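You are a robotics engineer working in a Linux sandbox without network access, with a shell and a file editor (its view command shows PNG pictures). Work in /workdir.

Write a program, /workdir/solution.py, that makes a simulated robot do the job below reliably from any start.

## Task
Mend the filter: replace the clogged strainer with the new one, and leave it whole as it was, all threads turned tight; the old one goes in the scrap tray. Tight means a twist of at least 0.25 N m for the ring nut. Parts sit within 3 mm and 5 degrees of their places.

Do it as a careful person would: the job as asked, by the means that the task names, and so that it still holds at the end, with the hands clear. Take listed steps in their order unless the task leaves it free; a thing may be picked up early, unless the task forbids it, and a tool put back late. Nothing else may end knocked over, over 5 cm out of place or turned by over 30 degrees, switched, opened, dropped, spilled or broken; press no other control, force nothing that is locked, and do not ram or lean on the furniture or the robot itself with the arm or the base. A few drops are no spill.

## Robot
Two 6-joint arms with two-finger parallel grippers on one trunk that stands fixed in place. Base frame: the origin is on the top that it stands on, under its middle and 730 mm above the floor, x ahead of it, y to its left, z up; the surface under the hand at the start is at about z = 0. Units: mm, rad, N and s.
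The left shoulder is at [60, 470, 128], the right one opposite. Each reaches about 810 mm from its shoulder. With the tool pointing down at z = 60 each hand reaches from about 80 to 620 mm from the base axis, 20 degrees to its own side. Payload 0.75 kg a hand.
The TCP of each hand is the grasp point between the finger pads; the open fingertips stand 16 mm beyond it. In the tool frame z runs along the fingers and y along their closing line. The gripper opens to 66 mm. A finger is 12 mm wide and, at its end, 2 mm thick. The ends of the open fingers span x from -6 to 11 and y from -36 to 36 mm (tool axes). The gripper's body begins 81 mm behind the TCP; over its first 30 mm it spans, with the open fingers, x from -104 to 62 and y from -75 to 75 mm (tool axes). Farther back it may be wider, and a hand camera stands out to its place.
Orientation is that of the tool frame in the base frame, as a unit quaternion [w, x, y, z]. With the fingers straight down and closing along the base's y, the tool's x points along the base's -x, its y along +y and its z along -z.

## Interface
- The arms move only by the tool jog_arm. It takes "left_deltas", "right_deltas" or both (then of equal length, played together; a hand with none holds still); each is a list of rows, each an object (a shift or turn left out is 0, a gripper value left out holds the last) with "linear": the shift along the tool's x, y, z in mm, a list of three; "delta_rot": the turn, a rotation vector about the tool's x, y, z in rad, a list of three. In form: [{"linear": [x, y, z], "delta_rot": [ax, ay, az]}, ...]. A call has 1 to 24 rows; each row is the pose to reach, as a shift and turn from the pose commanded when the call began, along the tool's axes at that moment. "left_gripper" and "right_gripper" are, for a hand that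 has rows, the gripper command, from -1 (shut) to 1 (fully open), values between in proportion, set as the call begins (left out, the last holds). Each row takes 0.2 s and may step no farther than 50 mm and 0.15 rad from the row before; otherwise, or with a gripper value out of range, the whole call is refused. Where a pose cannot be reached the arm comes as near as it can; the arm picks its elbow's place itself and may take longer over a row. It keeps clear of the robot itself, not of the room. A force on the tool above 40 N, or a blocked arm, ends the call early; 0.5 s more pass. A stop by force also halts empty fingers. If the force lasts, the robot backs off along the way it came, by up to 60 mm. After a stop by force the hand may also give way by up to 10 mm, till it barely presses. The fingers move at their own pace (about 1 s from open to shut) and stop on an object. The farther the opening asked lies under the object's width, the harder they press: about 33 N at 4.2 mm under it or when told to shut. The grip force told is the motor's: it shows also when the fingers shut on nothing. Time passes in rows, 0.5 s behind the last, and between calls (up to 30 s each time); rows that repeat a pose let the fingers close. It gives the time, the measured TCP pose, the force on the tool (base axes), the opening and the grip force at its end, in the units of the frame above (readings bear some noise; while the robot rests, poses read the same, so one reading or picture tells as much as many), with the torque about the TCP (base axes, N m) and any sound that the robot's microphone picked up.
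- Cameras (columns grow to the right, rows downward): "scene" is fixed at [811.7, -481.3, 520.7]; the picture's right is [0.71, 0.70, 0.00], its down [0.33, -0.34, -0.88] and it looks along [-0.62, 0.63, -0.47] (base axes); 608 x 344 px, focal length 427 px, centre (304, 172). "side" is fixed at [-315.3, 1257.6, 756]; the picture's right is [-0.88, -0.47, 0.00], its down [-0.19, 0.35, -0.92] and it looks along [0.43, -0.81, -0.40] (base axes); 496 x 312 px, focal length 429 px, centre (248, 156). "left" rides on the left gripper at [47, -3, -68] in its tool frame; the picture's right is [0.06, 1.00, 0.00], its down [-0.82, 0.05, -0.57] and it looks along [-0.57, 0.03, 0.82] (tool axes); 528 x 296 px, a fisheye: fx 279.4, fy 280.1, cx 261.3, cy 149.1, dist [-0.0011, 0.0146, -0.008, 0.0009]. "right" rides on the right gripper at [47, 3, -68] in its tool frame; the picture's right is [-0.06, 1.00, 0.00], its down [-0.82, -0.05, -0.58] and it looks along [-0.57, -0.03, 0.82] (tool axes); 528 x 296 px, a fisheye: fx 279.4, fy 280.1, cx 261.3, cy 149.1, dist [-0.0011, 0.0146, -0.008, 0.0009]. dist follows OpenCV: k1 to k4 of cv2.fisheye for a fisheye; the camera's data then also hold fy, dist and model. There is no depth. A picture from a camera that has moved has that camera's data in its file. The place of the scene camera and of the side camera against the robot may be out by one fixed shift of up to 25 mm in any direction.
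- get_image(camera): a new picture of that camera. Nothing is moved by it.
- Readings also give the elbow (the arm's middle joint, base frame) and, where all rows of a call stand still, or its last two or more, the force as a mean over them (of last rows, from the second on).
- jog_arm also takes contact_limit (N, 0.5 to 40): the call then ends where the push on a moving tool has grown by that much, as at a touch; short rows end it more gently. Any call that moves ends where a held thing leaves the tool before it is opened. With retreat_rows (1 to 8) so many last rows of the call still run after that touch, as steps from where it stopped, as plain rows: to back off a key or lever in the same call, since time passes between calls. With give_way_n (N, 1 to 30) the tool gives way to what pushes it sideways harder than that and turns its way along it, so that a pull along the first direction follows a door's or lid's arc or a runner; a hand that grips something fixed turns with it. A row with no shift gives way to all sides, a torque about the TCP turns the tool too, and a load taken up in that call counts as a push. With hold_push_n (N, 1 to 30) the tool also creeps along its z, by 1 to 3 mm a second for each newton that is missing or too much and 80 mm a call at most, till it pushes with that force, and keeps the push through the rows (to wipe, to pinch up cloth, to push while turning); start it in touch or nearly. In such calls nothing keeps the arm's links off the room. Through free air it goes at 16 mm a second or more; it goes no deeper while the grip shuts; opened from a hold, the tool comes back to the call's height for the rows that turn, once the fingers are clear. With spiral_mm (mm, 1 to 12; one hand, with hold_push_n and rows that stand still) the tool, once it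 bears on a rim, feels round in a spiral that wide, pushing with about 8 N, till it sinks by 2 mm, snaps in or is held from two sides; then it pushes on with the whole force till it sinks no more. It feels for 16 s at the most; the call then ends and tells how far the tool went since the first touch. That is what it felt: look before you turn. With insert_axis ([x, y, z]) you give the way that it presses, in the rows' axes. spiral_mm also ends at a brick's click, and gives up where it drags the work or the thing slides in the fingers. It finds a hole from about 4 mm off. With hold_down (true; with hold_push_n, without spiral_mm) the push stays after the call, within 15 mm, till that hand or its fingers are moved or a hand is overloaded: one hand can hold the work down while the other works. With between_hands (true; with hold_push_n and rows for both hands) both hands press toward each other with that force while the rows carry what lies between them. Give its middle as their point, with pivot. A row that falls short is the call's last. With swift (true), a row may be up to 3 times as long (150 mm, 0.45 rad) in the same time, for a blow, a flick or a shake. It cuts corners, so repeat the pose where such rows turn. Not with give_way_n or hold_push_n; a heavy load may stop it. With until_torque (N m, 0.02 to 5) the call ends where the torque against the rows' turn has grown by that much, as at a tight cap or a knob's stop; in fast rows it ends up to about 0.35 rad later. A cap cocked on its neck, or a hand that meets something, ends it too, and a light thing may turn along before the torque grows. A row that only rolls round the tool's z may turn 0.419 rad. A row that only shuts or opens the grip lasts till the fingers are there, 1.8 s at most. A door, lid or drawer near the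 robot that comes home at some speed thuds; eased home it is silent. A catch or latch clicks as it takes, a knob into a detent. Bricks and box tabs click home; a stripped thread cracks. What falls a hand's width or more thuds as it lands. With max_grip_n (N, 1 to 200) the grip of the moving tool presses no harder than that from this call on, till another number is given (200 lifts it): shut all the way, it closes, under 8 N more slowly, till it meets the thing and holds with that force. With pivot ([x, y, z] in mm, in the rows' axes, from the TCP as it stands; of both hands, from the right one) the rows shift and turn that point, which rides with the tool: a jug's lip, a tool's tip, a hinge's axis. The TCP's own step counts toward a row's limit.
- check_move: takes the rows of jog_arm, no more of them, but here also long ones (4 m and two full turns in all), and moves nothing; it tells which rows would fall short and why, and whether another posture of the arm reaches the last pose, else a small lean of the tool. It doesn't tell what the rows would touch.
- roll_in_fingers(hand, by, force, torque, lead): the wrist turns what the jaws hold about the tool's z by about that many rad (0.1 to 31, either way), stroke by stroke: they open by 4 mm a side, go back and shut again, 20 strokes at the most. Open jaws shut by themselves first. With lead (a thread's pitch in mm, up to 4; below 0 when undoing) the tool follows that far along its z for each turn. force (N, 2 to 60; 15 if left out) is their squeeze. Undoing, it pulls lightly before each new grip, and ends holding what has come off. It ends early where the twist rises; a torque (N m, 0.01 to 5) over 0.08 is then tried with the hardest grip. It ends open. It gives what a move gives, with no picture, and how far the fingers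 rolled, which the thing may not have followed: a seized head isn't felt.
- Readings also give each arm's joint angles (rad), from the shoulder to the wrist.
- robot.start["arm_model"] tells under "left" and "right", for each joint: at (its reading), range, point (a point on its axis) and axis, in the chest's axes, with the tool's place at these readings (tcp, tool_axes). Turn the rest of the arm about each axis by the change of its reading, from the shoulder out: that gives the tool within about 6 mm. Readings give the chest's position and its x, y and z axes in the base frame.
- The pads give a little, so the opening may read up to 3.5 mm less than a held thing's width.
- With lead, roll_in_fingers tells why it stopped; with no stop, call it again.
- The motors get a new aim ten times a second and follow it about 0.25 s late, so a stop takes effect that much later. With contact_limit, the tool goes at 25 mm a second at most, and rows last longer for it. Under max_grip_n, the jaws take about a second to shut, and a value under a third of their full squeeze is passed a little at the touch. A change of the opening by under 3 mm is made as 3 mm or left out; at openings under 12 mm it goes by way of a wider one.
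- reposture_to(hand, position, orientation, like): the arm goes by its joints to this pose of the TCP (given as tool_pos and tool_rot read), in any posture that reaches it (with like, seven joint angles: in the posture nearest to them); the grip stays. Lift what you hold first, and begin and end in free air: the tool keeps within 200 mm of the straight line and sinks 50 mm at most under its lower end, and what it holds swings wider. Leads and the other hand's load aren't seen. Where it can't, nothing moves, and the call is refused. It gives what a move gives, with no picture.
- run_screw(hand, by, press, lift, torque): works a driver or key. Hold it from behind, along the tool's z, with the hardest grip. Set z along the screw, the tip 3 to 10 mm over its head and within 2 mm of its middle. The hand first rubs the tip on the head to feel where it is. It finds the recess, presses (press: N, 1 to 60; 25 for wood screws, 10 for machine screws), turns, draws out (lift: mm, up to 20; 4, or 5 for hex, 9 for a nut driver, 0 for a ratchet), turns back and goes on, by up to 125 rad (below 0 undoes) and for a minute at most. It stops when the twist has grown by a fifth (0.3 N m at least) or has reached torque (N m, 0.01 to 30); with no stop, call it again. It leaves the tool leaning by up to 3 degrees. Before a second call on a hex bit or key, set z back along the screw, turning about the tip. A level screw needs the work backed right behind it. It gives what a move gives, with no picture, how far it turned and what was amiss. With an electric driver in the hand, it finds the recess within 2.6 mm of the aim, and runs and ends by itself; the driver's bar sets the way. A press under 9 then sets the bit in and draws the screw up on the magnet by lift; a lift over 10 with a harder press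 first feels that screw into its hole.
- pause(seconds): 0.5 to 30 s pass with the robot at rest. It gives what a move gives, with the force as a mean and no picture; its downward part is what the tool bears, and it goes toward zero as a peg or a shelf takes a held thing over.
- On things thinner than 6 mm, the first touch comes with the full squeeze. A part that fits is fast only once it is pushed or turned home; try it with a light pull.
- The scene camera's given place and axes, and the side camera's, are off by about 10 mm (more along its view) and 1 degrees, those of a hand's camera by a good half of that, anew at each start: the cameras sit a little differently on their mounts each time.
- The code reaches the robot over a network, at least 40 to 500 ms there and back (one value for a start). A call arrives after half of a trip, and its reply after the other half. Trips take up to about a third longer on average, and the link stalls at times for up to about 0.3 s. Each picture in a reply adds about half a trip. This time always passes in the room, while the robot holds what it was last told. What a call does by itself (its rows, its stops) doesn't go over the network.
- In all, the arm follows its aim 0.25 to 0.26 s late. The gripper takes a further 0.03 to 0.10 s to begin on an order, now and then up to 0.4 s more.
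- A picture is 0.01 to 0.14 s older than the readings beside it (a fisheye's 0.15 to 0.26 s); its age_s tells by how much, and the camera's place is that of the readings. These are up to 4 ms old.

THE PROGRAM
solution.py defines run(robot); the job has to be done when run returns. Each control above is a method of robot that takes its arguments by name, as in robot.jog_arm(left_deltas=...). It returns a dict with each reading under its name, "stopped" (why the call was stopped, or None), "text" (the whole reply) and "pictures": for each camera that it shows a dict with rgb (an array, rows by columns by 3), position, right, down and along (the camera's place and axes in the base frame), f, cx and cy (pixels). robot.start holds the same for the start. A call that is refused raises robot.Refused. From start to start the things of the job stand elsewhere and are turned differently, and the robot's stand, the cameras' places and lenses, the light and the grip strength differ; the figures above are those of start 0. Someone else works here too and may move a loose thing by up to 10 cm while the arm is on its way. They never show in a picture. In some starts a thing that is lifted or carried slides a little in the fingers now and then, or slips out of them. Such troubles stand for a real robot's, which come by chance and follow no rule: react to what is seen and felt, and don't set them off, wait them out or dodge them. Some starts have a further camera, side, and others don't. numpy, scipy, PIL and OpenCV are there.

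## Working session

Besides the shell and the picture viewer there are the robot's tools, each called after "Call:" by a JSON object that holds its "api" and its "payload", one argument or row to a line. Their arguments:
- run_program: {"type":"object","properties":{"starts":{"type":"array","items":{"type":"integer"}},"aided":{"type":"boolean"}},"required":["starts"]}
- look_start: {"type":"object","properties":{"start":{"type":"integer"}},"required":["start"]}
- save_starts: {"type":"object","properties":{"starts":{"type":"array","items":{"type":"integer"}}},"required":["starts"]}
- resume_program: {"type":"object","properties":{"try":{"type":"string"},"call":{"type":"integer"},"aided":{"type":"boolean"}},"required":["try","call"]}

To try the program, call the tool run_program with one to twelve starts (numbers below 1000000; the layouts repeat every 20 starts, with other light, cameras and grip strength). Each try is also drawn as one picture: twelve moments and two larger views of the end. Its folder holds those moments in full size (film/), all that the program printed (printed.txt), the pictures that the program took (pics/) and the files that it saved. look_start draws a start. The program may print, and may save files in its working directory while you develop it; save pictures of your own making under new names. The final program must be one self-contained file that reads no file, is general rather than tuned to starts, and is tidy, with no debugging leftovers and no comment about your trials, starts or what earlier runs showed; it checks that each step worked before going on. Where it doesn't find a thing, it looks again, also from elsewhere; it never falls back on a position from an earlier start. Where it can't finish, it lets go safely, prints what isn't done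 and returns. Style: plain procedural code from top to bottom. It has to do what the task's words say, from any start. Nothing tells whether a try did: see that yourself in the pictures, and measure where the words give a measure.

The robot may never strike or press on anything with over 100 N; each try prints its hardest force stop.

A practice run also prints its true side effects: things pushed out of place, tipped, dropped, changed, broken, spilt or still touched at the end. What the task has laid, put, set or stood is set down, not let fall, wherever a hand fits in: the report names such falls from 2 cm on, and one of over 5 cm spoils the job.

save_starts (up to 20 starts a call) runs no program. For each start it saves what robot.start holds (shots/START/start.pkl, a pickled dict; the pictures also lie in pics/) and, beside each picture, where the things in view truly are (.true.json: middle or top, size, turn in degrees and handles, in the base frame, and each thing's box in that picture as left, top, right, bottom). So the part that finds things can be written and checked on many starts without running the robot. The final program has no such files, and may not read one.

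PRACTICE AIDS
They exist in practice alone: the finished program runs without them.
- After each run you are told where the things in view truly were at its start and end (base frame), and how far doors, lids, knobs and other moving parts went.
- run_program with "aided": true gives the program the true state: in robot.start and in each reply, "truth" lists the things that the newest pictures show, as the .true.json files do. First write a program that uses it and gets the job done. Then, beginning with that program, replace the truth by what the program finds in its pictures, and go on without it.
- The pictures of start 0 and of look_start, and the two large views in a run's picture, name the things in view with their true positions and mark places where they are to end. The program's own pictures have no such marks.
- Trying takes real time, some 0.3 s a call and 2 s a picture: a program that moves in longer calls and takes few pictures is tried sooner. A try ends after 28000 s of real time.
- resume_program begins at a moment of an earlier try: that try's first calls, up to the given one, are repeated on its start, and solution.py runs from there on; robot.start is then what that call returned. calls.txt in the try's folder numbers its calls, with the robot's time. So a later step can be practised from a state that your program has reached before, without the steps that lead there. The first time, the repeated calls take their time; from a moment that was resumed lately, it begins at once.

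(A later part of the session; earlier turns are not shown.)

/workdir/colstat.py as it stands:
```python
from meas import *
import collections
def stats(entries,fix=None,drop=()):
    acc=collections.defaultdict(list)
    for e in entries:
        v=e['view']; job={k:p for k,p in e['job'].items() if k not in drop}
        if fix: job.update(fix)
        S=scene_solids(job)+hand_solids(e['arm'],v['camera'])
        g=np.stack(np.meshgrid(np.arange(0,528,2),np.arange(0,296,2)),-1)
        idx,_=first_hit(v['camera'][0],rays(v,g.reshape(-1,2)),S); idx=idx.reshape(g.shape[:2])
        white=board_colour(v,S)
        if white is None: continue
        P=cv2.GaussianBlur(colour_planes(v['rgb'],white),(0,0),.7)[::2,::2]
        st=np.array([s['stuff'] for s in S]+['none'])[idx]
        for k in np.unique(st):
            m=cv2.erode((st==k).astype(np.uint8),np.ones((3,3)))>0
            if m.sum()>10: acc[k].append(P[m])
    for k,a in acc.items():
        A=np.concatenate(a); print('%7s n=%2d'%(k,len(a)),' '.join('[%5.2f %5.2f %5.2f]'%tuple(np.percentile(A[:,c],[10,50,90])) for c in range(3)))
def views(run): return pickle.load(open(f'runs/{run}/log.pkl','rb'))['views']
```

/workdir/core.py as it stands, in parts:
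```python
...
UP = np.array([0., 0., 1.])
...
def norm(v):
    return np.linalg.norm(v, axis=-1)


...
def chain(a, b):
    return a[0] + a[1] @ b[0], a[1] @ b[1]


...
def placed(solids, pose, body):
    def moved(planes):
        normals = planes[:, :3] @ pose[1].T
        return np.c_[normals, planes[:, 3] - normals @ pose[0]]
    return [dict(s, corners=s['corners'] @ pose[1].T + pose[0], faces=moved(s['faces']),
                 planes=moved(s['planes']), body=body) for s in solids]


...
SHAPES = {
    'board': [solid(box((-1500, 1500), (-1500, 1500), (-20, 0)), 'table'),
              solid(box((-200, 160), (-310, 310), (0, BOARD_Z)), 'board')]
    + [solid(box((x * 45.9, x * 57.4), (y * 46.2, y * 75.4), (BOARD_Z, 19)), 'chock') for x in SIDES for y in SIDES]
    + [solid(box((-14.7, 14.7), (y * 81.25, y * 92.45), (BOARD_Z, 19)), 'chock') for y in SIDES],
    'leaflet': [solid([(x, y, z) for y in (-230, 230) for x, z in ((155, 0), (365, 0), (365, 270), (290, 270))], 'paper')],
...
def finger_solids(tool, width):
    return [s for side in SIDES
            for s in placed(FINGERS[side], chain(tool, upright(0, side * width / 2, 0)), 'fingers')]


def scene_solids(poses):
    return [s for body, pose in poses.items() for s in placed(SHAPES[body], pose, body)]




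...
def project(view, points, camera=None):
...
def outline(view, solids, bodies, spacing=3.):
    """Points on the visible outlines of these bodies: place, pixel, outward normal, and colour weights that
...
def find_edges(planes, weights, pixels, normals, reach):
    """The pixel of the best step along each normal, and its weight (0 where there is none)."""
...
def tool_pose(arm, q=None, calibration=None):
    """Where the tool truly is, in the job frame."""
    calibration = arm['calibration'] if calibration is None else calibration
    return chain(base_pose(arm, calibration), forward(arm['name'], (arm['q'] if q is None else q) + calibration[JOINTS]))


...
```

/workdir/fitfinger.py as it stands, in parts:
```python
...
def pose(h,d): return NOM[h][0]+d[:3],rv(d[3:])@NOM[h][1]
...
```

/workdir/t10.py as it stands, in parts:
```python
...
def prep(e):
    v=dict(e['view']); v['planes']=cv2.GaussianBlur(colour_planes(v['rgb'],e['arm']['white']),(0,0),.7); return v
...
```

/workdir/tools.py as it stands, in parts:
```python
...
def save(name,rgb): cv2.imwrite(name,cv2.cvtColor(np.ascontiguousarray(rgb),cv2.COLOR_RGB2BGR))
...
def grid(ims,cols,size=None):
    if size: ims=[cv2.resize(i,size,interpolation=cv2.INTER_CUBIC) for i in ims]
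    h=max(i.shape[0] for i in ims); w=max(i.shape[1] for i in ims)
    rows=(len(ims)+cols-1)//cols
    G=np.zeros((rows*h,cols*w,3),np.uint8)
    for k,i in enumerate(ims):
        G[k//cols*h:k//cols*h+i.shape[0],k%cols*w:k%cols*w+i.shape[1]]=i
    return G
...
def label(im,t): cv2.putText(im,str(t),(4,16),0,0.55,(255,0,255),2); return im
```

```bash
cd /workdir; sq(){ sed 's/  */ /g' | cut -c1-${1:-170}; }; echo 41; sed -n '/STEP 8/,$p' runs/015_start41/log.txt | grep -v "  mv" | awk 'NR%7==0 || /look/' | sq;  grep " in " runs/015_start41/log.txt | tail -8 | sq; echo 43; grep " in " runs/015_start43/log.txt | tail -5 | sq; for n in 51 55 58; do echo $n; sed -n '/STEP 5/,$p' runs/015_start$n/log.txt | grep -v "  mv" | grep "spot" | head -9| sq; done; echo 54;  sed -n '/STEP 7/,$p' runs/015_start54/log.txt | head -24 | tail -12 | sq
```

```text
41
#330 look 46 r True at [-31.9 -61.9 121.7] corr [-0.1 0.1 0.1] [-0.0 -0.0 -0.0]
#332 look 47 r True at [ -1.1 -0.9 115.7] corr [-0.1 0.1 0.1] [-0.0 -0.0 -0.0]
#334 jog_arm >> ['head pan, tilt: [-0.024, 1.037]'] None
#341 jog_arm >> ['head pan, tilt: [-0.024, 1.037]'] None
#347 in 0.87 q5 -1.71 lag [-0.9 6.1 -0.9 0.7 1.0 4.4] M 0.03 at [-0.5 -0.1 90.4] w 55.7 bowl[ 0.0 0.0 64.6] y-97 t1 glass[ 0.0 0.0 67.0] y-90 t0
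#351 jog_arm >> ['head pan, tilt: [-0.024, 1.037]'] None
#356 jog_arm >> ['head pan, tilt: [-0.024, 1.037]'] None
#362 in 6.09 q5 -1.73 lag [-0.7 -0.0 5.6 -0.6 -6.0 16.7] M 0.04 at [-0.1 0.2 88.1] w 55.7 bowl[ 0.0 0.0 62.6] y-36 t0 glass[ 0.0 0.0 67.0] y-90 t0
#366 jog_arm >> ['head pan, tilt: [-0.024, 1.037]'] None
#371 jog_arm >> ['head pan, tilt: [-0.024, 1.037]'] None
#376 jog_arm >> ['head pan, tilt: [-0.024, 1.037]'] None
#379 in 13.44 q5 0.41 lag [ 0.6 3.5 -1.6 -3.3 -2.2 5.2] M -0.04 at [ 0.0 0.2 86.3] w 55.4 bowl[ 0.0 0.0 60.6] y-100 t0 glass[ 0.0 0.0 67.0] y-90 t0
#383 jog_arm >> ['head pan, tilt: [-0.024, 1.037]'] None
#386 in 14.35 q5 1.31 lag [ 0.0 4.6 -2.9 -3.4 -0.3 14.0] M 0.05 at [-0.2 0.4 86.2] w 55.4 bowl[ 0.0 0.0 60.6] y-151 t0 glass[ 0.0 0.0 67.0] y-90 t0
#390 jog_arm >> ['head pan, tilt: [-0.024, 1.037]'] None
#393 in 15.26 q5 2.23 lag [ 0.5 2.8 0.0 -4.6 -2.8 6.9] M 0.07 at [-0.1 0.6 85.9] w 55.4 bowl[ 0.0 0.0 60.6] y156 t0 glass[ 0.0 0.0 67.0] y-90 t0
#397 jog_arm >> ['head pan, tilt: [-0.024, 1.037]'] None
#403 jog_arm >> ['head pan, tilt: [-0.024, 1.037]'] None
#406 in 16.30 q5 -1.94 lag [ 0.1 4.9 -3.0 -0.9 4.3 6.3] M 0.00 at [-0.1 0.7 84.9] w 55.7 bowl[ 0.0 0.0 59.6] y95 t0 glass[ 0.0 0.0 67.0] y-90 t0
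#410 jog_arm >> ['head pan, tilt: [-0.024, 1.037]'] None
#413 in 17.21 q5 -1.03 lag [-0.0 4.4 -2.3 -0.4 4.1 10.8] M 0.02 at [-0.0 0.8 84.6] w 55.7 bowl[ 0.0 0.0 59.6] y43 t0 glass[ 0.0 0.0 67.0] y-90 t0
#417 jog_arm >> ['head pan, tilt: [-0.024, 1.037]'] None
#420 in 18.12 q5 -0.12 lag [ 2.7 3.7 -0.8 -6.8 1.4 13.9] M 0.00 at [ 0.0 0.6 84.4] w 55.7 bowl[ 0.0 0.0 59.6] y-9 t0 glass[ 0.0 0.0 67.0] y-90 t0
#424 jog_arm >> ['head pan, tilt: [-0.024, 1.037]'] None
#427 in 19.03 q5 0.80 lag [ 2.7 3.4 -0.7 -4.7 0.7 5.5] M 0.01 at [ 0.3 0.3 84.0] w 55.7 bowl[ 0.0 0.0 58.6] y-62 t0 glass[ 0.0 0.0 67.0] y-90 t0
#431 jog_arm >> ['head pan, tilt: [-0.024, 1.037]'] None
#434 in 19.94 q5 1.70 lag [ 1.8 4.0 -1.0 -2.7 -0.3 10.0] M 0.07 at [ 0.1 0.1 83.9] w 55.7 bowl[ 0.0 0.0 58.6] y-114 t0 glass[ 0.0 0.0 67.0] y-90 t0
#438 jog_arm >> ['head pan, tilt: [-0.024, 1.037]'] None
#441 in 20.85 q5 2.61 lag [ 1.8 3.8 -1.6 -4.2 -0.2 10.2] M 0.08 at [-0.2 0.1 83.6] w 55.4 bowl[ 0.0 0.0 58.6] y-167 t0 glass[ 0.0 0.0 67.0] y-90 t0
#447 in 20.98 q5 -2.46 lag [ 0.4 3.6 -1.0 -1.9 1.0 9.5] M 0.03 at [-0.6 0.3 83.6] w 55.7 bowl[ 0.0 0.0 58.6] y-175 t0 glass[ 0.0 0.0 67.0] y-90 t0
#451 jog_arm >> ['head pan, tilt: [-0.024, 1.037]'] None
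#454 in 21.89 q5 -1.54 lag [-0.5 2.5 0.4 -0.6 2.5 5.6] M 0.04 at [-0.5 0.9 83.4] w 55.7 bowl[ 0.0 0.0 57.6] y132 t0 glass[ 0.0 0.0 67.0] y-90 t0
#458 jog_arm >> ['head pan, tilt: [-0.024, 1.037]'] None
#461 in 22.80 q5 -0.64 lag [ 2.3 1.4 1.0 -6.0 1.7 9.2] M 0.12 at [-0.2 0.7 83.1] w 55.7 bowl[ 0.0 0.0 57.6] y80 t0 glass[ 0.0 0.0 67.0] y-90 t0
#465 jog_arm >> ['head pan, tilt: [-0.024, 1.037]'] None
#468 in 23.71 q5 0.27 lag [ 2.6 1.9 -2.7 -2.6 5.4 12.3] M 0.01 at [ 0.4 0.1 82.3] w 55.4 bowl[ 0.0 0.0 57.6] y27 t0 glass[ 0.0 0.0 67.0] y-91 t0
#472 jog_arm >> ['head pan, tilt: [-0.024, 1.037]'] None
#475 in 24.62 q5 1.18 lag [ 1.2 0.3 0.3 1.3 0.5 13.1] M 0.02 at [ 0.3 -0.1 82.3] w 55.7 bowl[ 0.0 0.0 57.6] y-25 t0 glass[ 0.0 0.0 67.0] y-91 t0
#479 jog_arm >> ['head pan, tilt: [-0.024, 1.037]'] None
#485 look 48 r True at [-33.8 -61.4 127.4] corr [0.0 0.2 0.2] [-0.0 0.0 -0.0]
#472 in 24.23 q5 0.79 lag [ 3.5 2.3 -3.4 -4.7 5.8 10.6] M 0.00 at [ 0.4 0.0 82.3] w 55.7 bowl[ 0.0 0.0 57.6] y-3 t0 glass[ 0.0 0.0 67.0] y-91 t0
#473 in 24.36 q5 0.92 lag [ 3.1 1.6 -2.3 -3.3 4.0 8.9] M 0.01 at [ 0.4 -0.1 82.3] w 55.7 bowl[ 0.0 0.0 57.6] y-10 t0 glass[ 0.0 0.0 67.0] y-91 t0
#474 in 24.49 q5 1.06 lag [1.7 0.4 0.0 0.0 0.7 4.2] M -0.01 at [ 0.3 -0.1 82.3] w 55.7 bowl[ 0.0 0.0 57.6] y-18 t0 glass[ 0.0 0.0 67.0] y-91 t0
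#475 in 24.62 q5 1.18 lag [ 1.2 0.3 0.3 1.3 0.5 13.1] M 0.02 at [ 0.3 -0.1 82.3] w 55.7 bowl[ 0.0 0.0 57.6] y-25 t0 glass[ 0.0 0.0 67.0] y-91 t0
#476 in 24.75 q5 1.29 lag [ 1.9 0.8 -0.7 -0.3 1.1 29.4] M 0.16 at [ 0.3 -0.3 82.3] w 55.7 bowl[ 0.0 0.0 56.6] y-31 t0 glass[ 0.0 0.0 67.0] y-91 t0
#477 in 24.79 q5 1.33 lag [ 2.0 0.6 -0.4 -0.6 0.8 37.2] M 0.25 at [ 0.3 -0.3 82.3] w 55.7 bowl[ 0.0 0.0 56.6] y-33 t0 glass[ 0.0 0.0 67.0] y-91 t0
#478 in 24.83 q5 1.36 lag [ 2.2 0.5 -0.2 -1.0 0.5 45.2] M 0.28 at [ 0.3 -0.3 82.3] w 55.7 bowl[ 0.0 0.0 56.6] y-35 t0 glass[ 0.0 0.0 67.0] y-91 t0
#479 in 24.87 q5 1.39 lag [ 1.6 0.7 -0.5 0.4 0.9 53.7] M 0.42 at [ 0.3 -0.2 82.3] w 55.7 bowl[ 0.0 0.0 56.6] y-37 t0 glass[ 0.0 0.0 67.0] y-91 t0
43
#420 in 19.55 q5 1.30 lag [ 1.0 4.2 2.8 -4.6 -2.8 11.1] M 0.08 at [ 1.4 -0.1 84.9] w 55.2 bowl[ 1.0 -1.0 57.6] y-80 t1 glass[ 1.0 -1.0 67.0] y-94 t1
#421 in 19.68 q5 1.43 lag [ 1.6 5.1 1.5 -6.4 -0.5 13.2] M 0.04 at [ 1.5 -0.2 84.9] w 55.2 bowl[ 1.0 -1.0 57.6] y-88 t1 glass[ 2.0 -1.0 67.0] y-94 t1
#422 in 19.81 q5 1.56 lag [ 0.6 5.3 1.2 -4.0 0.0 9.7] M 0.05 at [ 1.6 -0.2 84.9] w 55.2 bowl[ 1.0 -1.0 57.6] y-95 t1 glass[ 2.0 -1.0 67.0] y-94 t1
#423 in 19.94 q5 1.68 lag [-0.4 5.4 1.0 -1.3 0.5 22.5] M 0.19 at [ 1.6 -0.3 84.8] w 55.2 bowl[ 1.0 -1.0 57.6] y-102 t1 glass[ 1.0 -1.0 67.0] y-94 t1
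#424 in 20.07 q5 1.79 lag [-1.2 4.3 2.7 0.8 -1.5 45.6] M 0.35 at [ 1.6 -0.3 84.7] w 55.2 bowl[ 1.0 -1.0 57.6] y-108 t0 glass[ 1.0 -1.0 67.0] y-94 t0
51
#193 spot new True [ 89.9 -11.3 12.0] new[ 90.0 -11.0 12.5] y-34 t0
#195 spot new True [ 89.9 -11.3 12.0] new[ 90.0 -11.0 12.5] y-34 t0
#200 spot new False [ 89.9 -11.3 12.0] new[ 90.0 -11.0 12.5] y-34 t0
#203 spot new True [ 90.1 -11.8 12.0] new[ 90.0 -11.0 12.5] y-34 t0
#205 spot new True [ 89.9 -11.4 12.0] new[ 90.0 -11.0 12.5] y-34 t0
#207 spot new True [ 90.2 -11.3 12.0] new[ 90.0 -11.0 12.5] y-34 t0
#210 spot new False [ 90.2 -11.3 12.0] new[ 90.0 -11.0 12.5] y-34 t0
#213 spot new True [ 89.6 -11.4 12.0] new[ 90.0 -11.0 12.5] y-34 t0
#215 spot new True [ 90.1 -11.3 12.0] new[ 90.0 -11.0 12.5] y-34 t0
55
#201 spot new True [ 46.2 215.7 12.0] new[ 46.0 216.0 12.5] y142 t0
#203 spot new True [ 45.8 216.3 12.0] new[ 46.0 216.0 12.5] y142 t0
#207 spot new False [ 45.8 216.3 12.0] new[ 46.0 216.0 12.5] y142 t0
#210 spot new True [ 46.0 216.8 12.0] new[ 46.0 216.0 12.5] y142 t0
#212 spot new True [ 46.4 216.1 12.0] new[ 46.0 216.0 12.5] y142 t0
#214 spot new True [ 45.9 216.4 12.0] new[ 46.0 216.0 12.5] y142 t0
#226 spot new False [ 45.9 216.4 12.0] new[ 46.0 216.0 12.5] y142 t0
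#229 spot new True [ 45.9 217.0 12.0] new[ 46.0 216.0 12.5] y142 t0
#231 spot new True [ 46.3 216.0 12.0] new[ 46.0 216.0 12.5] y142 t0
58
#231 spot new False [-11.7 217.7 12.0] new[ 67.0 276.0 12.5] y-176 t0
#234 spot new True [ 65.5 277.3 12.0] new[ 67.0 276.0 12.5] y-176 t0
#236 spot new True [ 66.8 276.5 12.0] new[ 67.0 276.0 12.5] y-176 t0
#238 spot new True [ 67.1 276.4 12.0] new[ 67.0 276.0 12.5] y-176 t0
#241 spot new False [ 67.1 276.4 12.0] new[ 67.0 276.0 12.5] y-176 t0
#244 spot new True [ 66.6 276.7 12.0] new[ 67.0 276.0 12.5] y-176 t0
#246 spot new True [ 67.0 276.5 12.0] new[ 67.0 276.0 12.5] y-176 t0
#248 spot new True [ 67.4 276.4 12.0] new[ 67.0 276.0 12.5] y-176 t0
#258 spot new False [ 67.4 276.4 12.0] new[ 67.0 276.0 12.5] y-176 t0
54
#296 look 42 l False at [-141.1 120.5 62.0] corr [0.0 0.0 0.0] [0.0 0.0 0.0]
#296 spot bowl True [-140.6 119.9 12.0] bowl[-140.0 119.0 12.6] y-50 t0
#297 mv l 1 at [-141.4 120.0 61.0] miss [-0.8 0.4 -0.2] 0.2 w 65.5 Fz 0.4 
#299 mv l 1 at [-140.7 118.9 63.4] miss [ 0.3 -1.0 -0.8] 0.2 w 41.3 Fz -3.4 bowl[-140.0 118.0 12.6] y-51 t0
#300 mv l 1 at [-141.2 120.0 67.1] miss [-0.2 0.1 0.7] 0.3 w 41.3 Fz -3.1 bowl[-140.0 118.0 12.6] y-51 t0
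#301 mv l 1 at [-141.7 121.3 69.2] miss [-0.7 1.5 -0.9] 0.3 w 41.3 Fz -7.4 bowl[-141.0 120.0 12.6] y-50 t0
#302 mv l 1 at [-140.5 119.6 72.0] miss [ 0.5 -0.2 -0.2] 0.1 w 41.3 Fz -7.5 bowl[-140.0 119.0 13.6] y-51 t1
#303 mv l 1 at [-140.4 119.6 74.1] miss [ 0.6 -0.2 -0.9] 0.1 w 41.3 Fz -7.6 bowl[-140.0 119.0 15.6] y-51 t1
#304 jog_arm >> ['stopped in row 7 (left hand): the held thing left the tool; the commanded pose is now the measured one'] stopped in row 7 (left hand): the held thing le
#305 mv l 6 at [-142.1 120.5 159.6] miss [-1.1 0.6 1.4] 0.5 w 0.0 Fz -0.8 bowl[-146.0 111.0 12.6] y-48 t0
#305 Traceback (most recent call last):
 File "solution.py", line 1157, in dev_run
```

```bash
cd /workdir && cat > t11.py <<'EOF'
from t10 import *
def dbg(e,body,pose,held=False,size=110,out=470,reach=2.5):
    v=prep(e); job={k:p for k,p in e['job'].items() if k!=body}
    tool=tool_pose(e['arm'])
    others=scene_solids(job)+finger_solids(tool,e['arm']['width'])
    P,px,nr,w=outline(v,others+placed(SHAPES[body],pose,body),(body,),2.)
    ed,st=find_edges(v['planes'],w,px,nr,reach); miss=((px-ed)*nr).sum(1)
    centre=pose[0]+pose[1][:,2]*dict(new=35,old=35,cap=12,bowl=30)[body]
    c=project(v,centre); s=size*v['f']/norm(centre-v['camera'][0])/2; z=out/(2*s); M=np.array([[z,0,out/2-z*c[0]],[0,z,out/2-z*c[1]]])
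    im=cv2.warpAffine(v['rgb'],M,(out,out),flags=cv2.INTER_CUBIC)
    for p,q,s_,m in zip(px,ed,st,miss):
        u=(q if s_>0 else p)@M[:,:2].T+M[:,2]
        cv2.circle(im,tuple(np.round(u).astype(int)),1,(255,0,0) if s_==0 else (0,255,0) if abs(m)<1.2 else (255,255,0),-1)
    return im
def finals(run,body):
    L=views(run); out=[]
    for k,e in enumerate(L):
        if body in e['job'] and not e['arm']['held'] and norm(tool_pose(e['arm'])[0]-e['job'][body][0]-45*UP)<20 and e['job'][body][0][2]<30: out.append(e)
    return out
if __name__=='__main__':
    ims=[]
    for n in (41,43,51,54,55,58):
        e=finals(f'015_start{n}','new')[0]; ims.append(tools.label(dbg(e,'new',e['job']['new'],size=80),n))
    for n in (41,43,54):
        for e in views(f'015_start{n}'):
            if 'new' in e['arm']['held']: ims.append(tools.label(dbg(e,'new',chain(tool_pose(e['arm']),e['arm']['held']['new']),size=80),n))
    tools.save('v/a.png',tools.grid(ims,4))
EOF
python3 t11.py; grep -h "hold " runs/015_start*/log.txt | sed 's/array//g;s/  */ /g' | cut -c1-150
```

```text
#103 hold bowl prior [-103.0 -160.2 100.0] [0.4 0.0] seen (([-103.6, -160.9, 100.9]), ([-0.8, -3.0])) bowl[-103.0 -160.0 100.6] y-42 t0
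#111 hold bowl prior [ -99.8 -158.7 1.8] [-0.1 -0.3] seen None bowl[-100.0 -160.0 12.6] y-43 t0
#146 hold cap prior [-139.9 -36.9 47.0] [-0.2 -1.2] seen (([-139.6, -35.5, 45.3]), ([0.3, 1.2])) cap[-139.0 -37.0 48.0] y-74 t1
#154 hold cap prior [-139.9 -38.4 11.4] [ 0.1 -0.5] seen (([-139.7, -37.1, 10.0]), ([0.5, 1.3])) cap[-139.0 -38.0 12.0] y-74 t0
#186 hold old prior [ 44.5 -212.3 61.2] [-0.7 -0.9] seen (([ 44.9, -212.2, 61.2]), ([0.6, 0.2])) old[ 44.0 -212.0 61.5] y-113 t1
#195 hold old prior [ 44.5 -214.6 14.6] [-0.6 -0.3] seen (([ 44.1, -214.9, 15.7]), ([1.1, 1.1])) old[ 44.0 -214.0 15.5] y-113 t0
#225 hold new prior [ -0.6 1.1 115.8] [-0.4 -0.5] seen None new[ -1.0 2.0 116.5] y-136 t1
#238 hold new prior [ 0.1 0.4 73.1] [-0.2 -0.6] seen None new[ 0.0 1.0 73.5] y-135 t0
#268 hold cap prior [ -1.6 -0.5 152.5] [-0.2 -0.4] seen (([ -1.5, -0.2, 150.5]), ([0.4, 0.7])) cap[ -2.0 -1.0 153.0] y-89 t1
#277 hold cap prior [ 0.2 0.9 120.0] [-0.3 -0.5] seen (([ -0.1, 0.4, 117.9]), ([2.5, 4.6])) cap[ 0.0 0.0 120.0] y-88 t0
#298 hold bowl prior [ 1.0 0.5 156.8] [ 0.1 -0.6] seen (([ 0.7, 0.0, 157.7]), ([-1.2, -3.1])) bowl[ 1.0 0.0 156.6] y-45 t0
#323 hold bowl prior [-0.0 0.3 57.0] [-0.2 -0.1] seen (([ 0.3, -0.3, 62.7]), ([-0.9, -1.0])) bowl[ 0.0 0.0 63.6] y-47 t0
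#110 hold bowl prior [-139.5 117.1 104.3] [-0.3 0.5] seen (([-140.5, 117.1, 106.0]), ([-1.4, 3.0])) bowl[-140.0 117.0 104.6] y-50 t1
#118 hold bowl prior [-138.8 118.4 1.4] [-0.3 0.4] seen (([-140.0, 120.0, 13.3]), ([-2.0, 3.3])) bowl[-139.0 120.0 12.6] y-50 t0
#147 hold cap prior [-39.1 177.8 42.2] [-0.2 0.3] seen (([-38.8, 177.7, 40.7]), ([ 2.3, -1.7])) cap[-39.0 178.0 43.0] y-77 t0
#156 hold cap prior [-39.2 178.4 11.4] [-0.5 0.6] seen (([-38.7, 178.3, 10.0]), ([ 1.2, -0.9])) cap[-39.0 179.0 12.0] y-77 t0
#191 hold old prior [ 43.8 -214.3 54.3] [0.1 0.1] seen (([ 43.5, -214.6, 54.3]), ([1.9, 1.6])) old[ 43.0 -214.0 54.5] y-107 t0
#199 hold old prior [ 43.8 -214.4 15.4] [-0.4 -0.3] seen (([ 44.2, -214.0, 15.6]), ([-0.6, -0.5])) old[ 42.0 -215.0 15.5] y-107 t0
#223 hold new prior [ -0.9 -0.5 112.5] [-0.1 0.1] seen (([ -0.5, -1.0, 113.2]), ([-0.5, 0.4])) new[ 0.0 -1.0 112.5] y-92 t0
#236 hold new prior [ 0.3 0.2 73.1] [0.1 0.1] seen (([ 1.0, -0.7, 73.4]), ([-0.1, 0.1])) new[ 1.0 0.0 73.5] y-93 t1
#258 hold cap prior [ -0.6 1.1 147.7] [ 0.2 -0.1] seen (([ 0.7, -0.3, 145.5]), ([ 1.4, -1.6])) cap[ 0.0 0.0 147.0] y-86 t0
#267 hold cap prior [ 0.9 -0.5 120.5] [-0.4 0.6] seen (([ 1.8, -1.7, 119.8]), ([-1.3, 1.9])) cap[ 1.0 -1.0 120.0] y-86 t1
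#288 hold bowl prior [ 2.0 -0.1 147.2] [ 0.2 -0.6] seen (([ 2.7, -1.3, 148.4]), ([-1.8, 2.1])) bowl[ 3.0 -2.0 146.6] y-43 t1
#314 hold bowl prior [ 0.1 -0.3 57.8] [-0.2 0.3] seen (([ 0.6, -0.3, 63.7]), ([-0.9, 1.0])) bowl[ 1.0 -1.0 63.6] y-45 t0
#100 hold bowl prior [-137.8 -117.7 100.9] [-0.4 0.1] seen (([-138.4, -118.2, 102.4]), ([-2.0, -2.5])) bowl[-138.0 -118.0 101.6] y-35 t1
#109 hold bowl prior [-138.8 -118.2 0.8] [-0.4 -0.4] seen (([-140.1, -120.7, 11.1]), ([-0.5, -0.1])) bowl[-139.0 -119.0 12.6] y-35 t0
#137 hold cap prior [-138.9 -236.8 47.1] [-0.8 -0.8] seen (([-138.3, -236.8, 45.4]), ([1.3, 1.2])) cap[-139.0 -237.0 48.0] y-100 t1
#146 hold cap prior [-138.0 -238.8 11.2] [-0.5 -0.5] seen (([-137.8, -239.0, 9.7]), ([2.3, 2.2])) cap[-138.0 -239.0 12.0] y-100 t0
#177 hold old prior [ 44.2 -214.0 60.0] [-0.8 -0.5] seen (([ 44.4, -214.1, 60.7]), ([1.9, 0.9])) old[ 45.0 -214.0 60.5] y-115 t1
#186 hold old prior [ 44.2 -214.6 14.8] [-0.5 -0.5] seen (([ 44.8, -214.2, 16.1]), ([-0.8, -0.6])) old[ 44.0 -215.0 15.5] y-115 t0
#125 hold bowl prior [-140.2 117.6 104.4] [-0.2 0.6] seen (([-140.5, 117.2, 106.4]), ([-1.7, 3.3])) bowl[-140.0 117.0 104.6] y-49 t1
#133 hold bowl prior [-139.3 118.0 1.1] [-0.4 0.4] seen (([-140.3, 119.2, 12.8]), ([-1.7, 2.6])) bowl[-140.0 120.0 12.6] y-50 t0
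#162 hold cap prior [-37.8 180.1 44.6] [-0.6 0.5] seen (([-37.7, 180.3, 43.0]), ([ 2.5, -1.8])) cap[-39.0 181.0 45.0] y-77 t1
#170 hold cap prior [-38.1 178.9 11.7] [-0.6 0.3] seen (([-38.2, 179.1, 10.2]), ([ 2.2, -1.9])) cap[-39.0 179.0 12.0] y-77 t0
#200 hold old prior [ 48.3 -211.0 55.8] [ 0.0 -0.3] seen (([ 47.9, -211.5, 58.7]), ([1.9, 1.4])) old[ 48.0 -211.0 59.5] y-108 t0
#211 hold old prior [ 43.7 -214.1 12.3] [-0.5 -0.3] seen None old[ 43.0 -215.0 15.5] y-108 t0
#238 hold new prior [ 2.6 -1.0 116.4] [-0.5 0.3] seen None new[ 2.0 0.0 116.5] y-77 t0
#248 hold new prior [ 1.0 -1.6 72.5] [-0.3 0.6] seen (([ 0.5, -0.9, 73.3]), ([-0.6, 0.8])) new[ 0.0 0.0 73.5] y-77 t0
#272 hold cap prior [ 0.6 0.9 148.1] [0.1 0.1] seen (([ 1.0, 0.6, 145.7]), ([ 1.8, -2.0])) cap[ 0.0 1.0 148.0] y-86 t0
#281 hold cap prior [ 1.4 -0.8 120.3] [-0.3 0.4] seen (([ 1.6, -1.1, 119.3]), ([-1.3, 1.8])) cap[ 1.0 0.0 120.0] y-86 t0
#102 hold bowl prior [ -99.2 -157.9 101.3] [-0.5 -0.5] seen (([-100.5, -158.7, 102.6]), ([0.6, 1.1])) bowl[-100.0 -158.0 101.6] y-44 t1
#114 hold bowl prior [ -99.0 -157.2 -2.8] [-0.4 -0.6] seen None bowl[-101.0 -161.0 12.6] y-45 t0
#144 hold cap prior [-140.3 -35.7 47.0] [-0.3 -1.0] seen (([-139.8, -35.4, 46.4]), ([-0.0, 1.5])) cap[-141.0 -37.0 48.0] y-73 t1
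#153 hold cap prior [-139.5 -38.2 11.1] [-0.2 -0.5] seen (([-138.9, -37.7, 10.9]), ([-0.3, -0.1])) cap[-140.0 -39.0 12.0] y-73 t0
#184 hold old prior [ 41.6 -214.4 61.5] [-0.6 -0.8] seen (([ 42.4, -213.8, 62.4]), ([ 0.1, -0.0])) old[ 41.0 -215.0 61.5] y-119 t1
#193 hold old prior [ 42.0 -215.2 14.5] [-0.6 -0.2] seen (([ 43.1, -214.3, 16.4]), ([-0.7, -0.2])) old[ 41.0 -216.0 15.5] y-121 t0
#117 hold bowl prior [-98.9 159.0 103.5] [-0.2 0.4] seen (([-98.9, 159.7, 105.1]), ([-2.1, 2.5])) bowl[-99.0 160.0 103.6] y-43 t0
#126 hold bowl prior [-99.2 158.6 1.4] [-0.1 0.4] seen None bowl[-101.0 160.0 12.6] y-44 t0
#166 hold cap prior [-139.5 35.2 44.6] [-0.4 0.6] seen (([-139.6, 35.1, 43.5]), ([ 1.7, -1.7])) cap[-140.0 36.0 45.0] y-82 t1
#174 hold cap prior [-139.6 38.7 11.2] [-0.1 0.7] seen (([-139.6, 38.6, 10.2]), ([ 1.5, -0.9])) cap[-140.0 39.0 12.0] y-82 t0
#214 hold old prior [ 41.7 -216.0 52.2] [0.1 0.0] seen (([ 41.7, -215.8, 51.8]), ([2.1, 1.5])) old[ 42.0 -215.0 52.5] y-107 t1
#223 hold old prior [ 45.0 -214.3 15.7] [-0.5 -0.6] seen (([ 46.0, -213.3, 15.3]), ([-0.9, -1.0])) old[ 45.0 -215.0 16.5] y-107 t1
```

View /workdir/v/a.png

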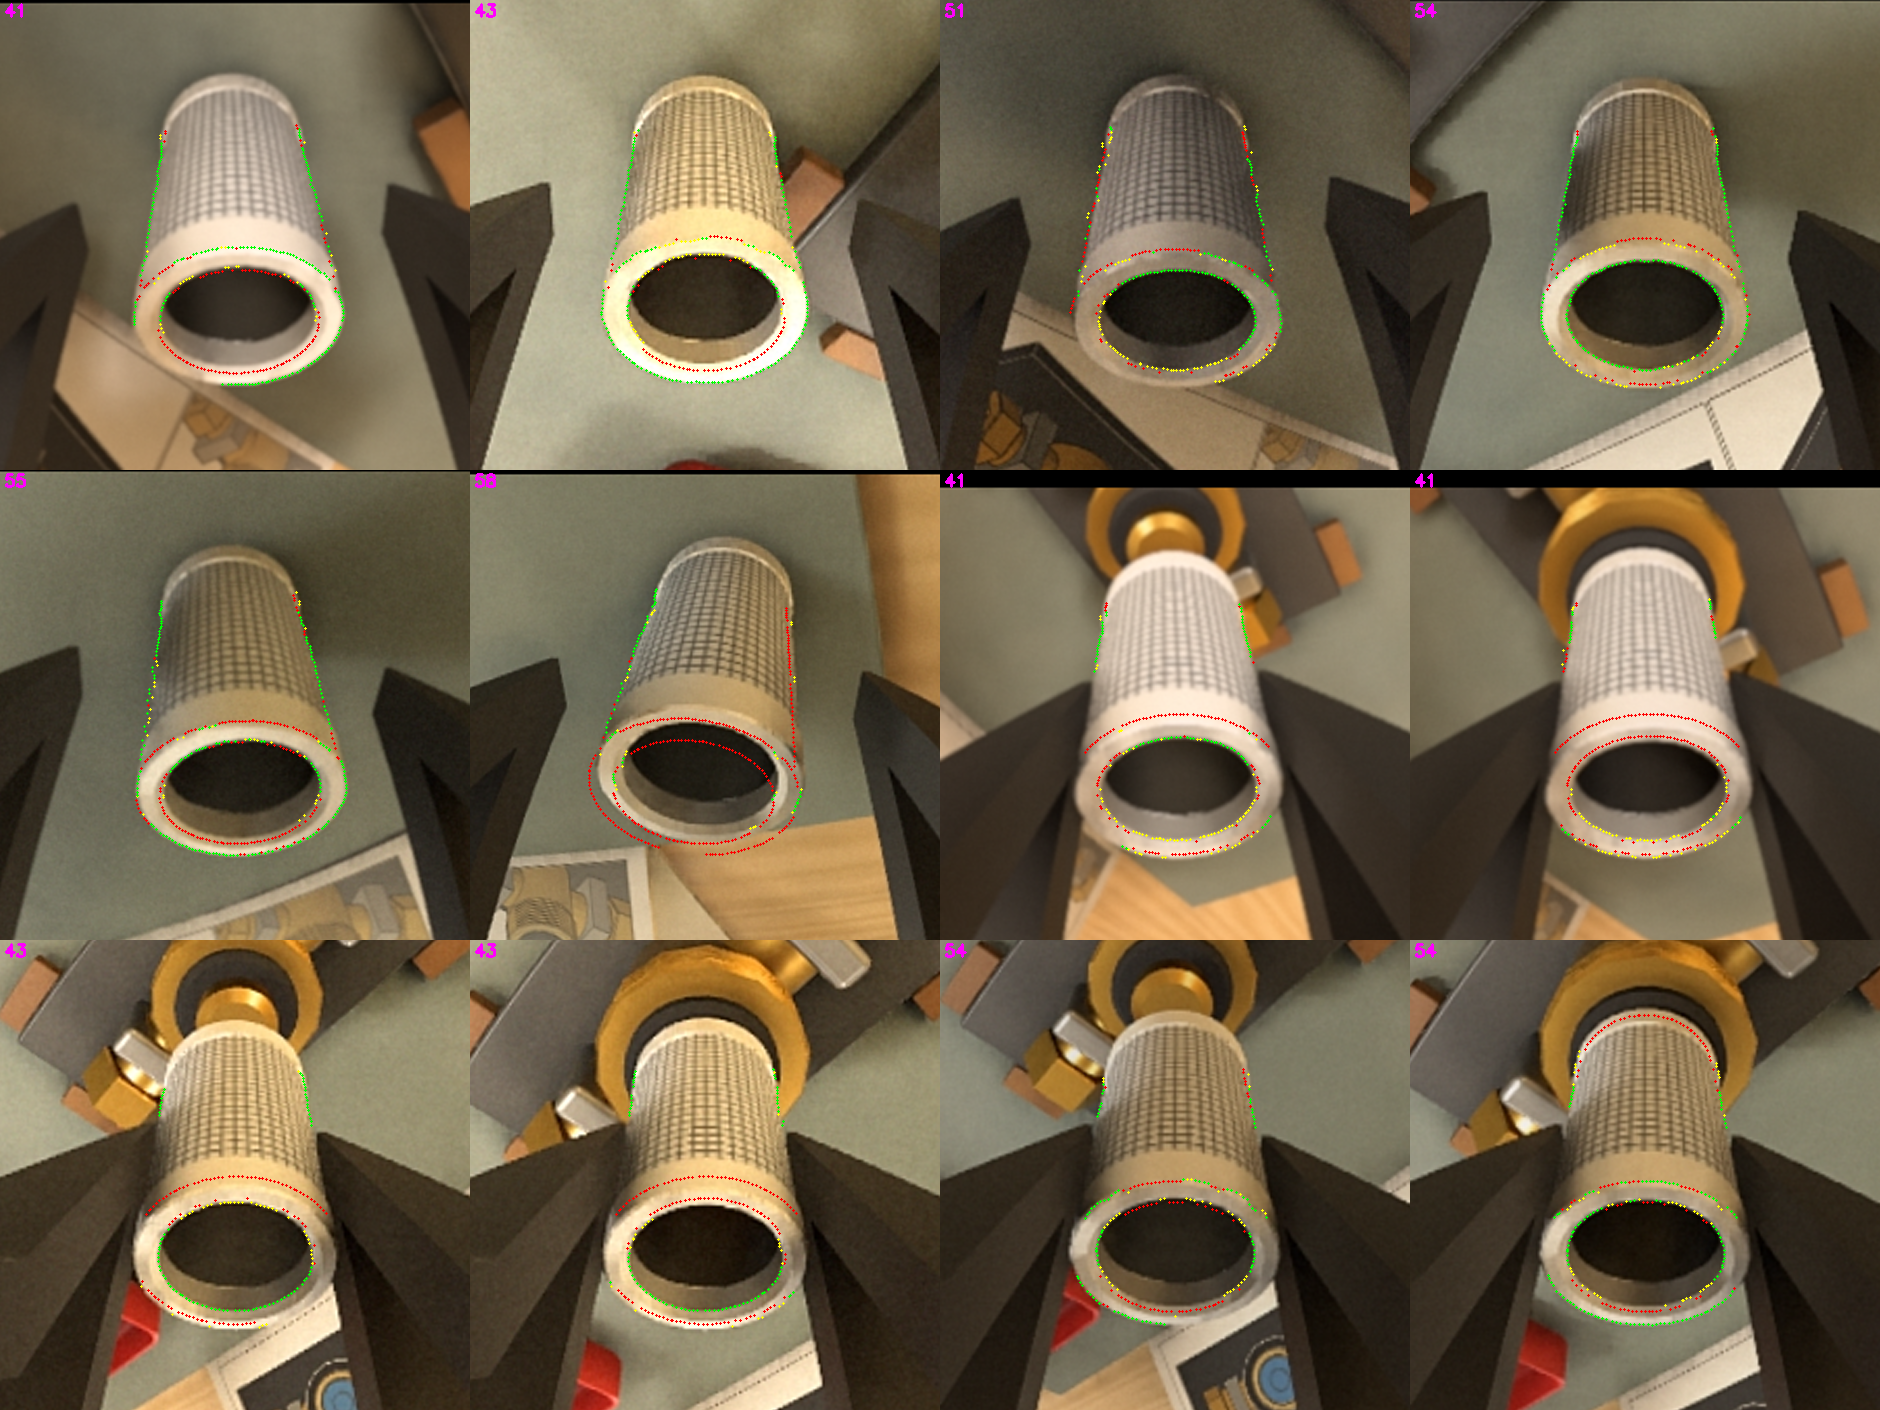

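```bash
cd /workdir && wc -l src/*.py && cat build.sh
```

```text
  120 src/a_geom.py
   85 src/b_model.py
  230 src/c_vision.py
  252 src/d_arm.py
   78 src/dev.py
  394 src/e_job.py
 1159 total
#!/bin/bash
cd /workdir
if [ -n "$1" ]; then cat src/[a-z]_*.py src/dev.py "$1" > solution.py; else cat src/[a-z]_*.py > solution.py; fi
cat src/[a-z]_*.py > core.py
python3 -m py_compile solution.py
```

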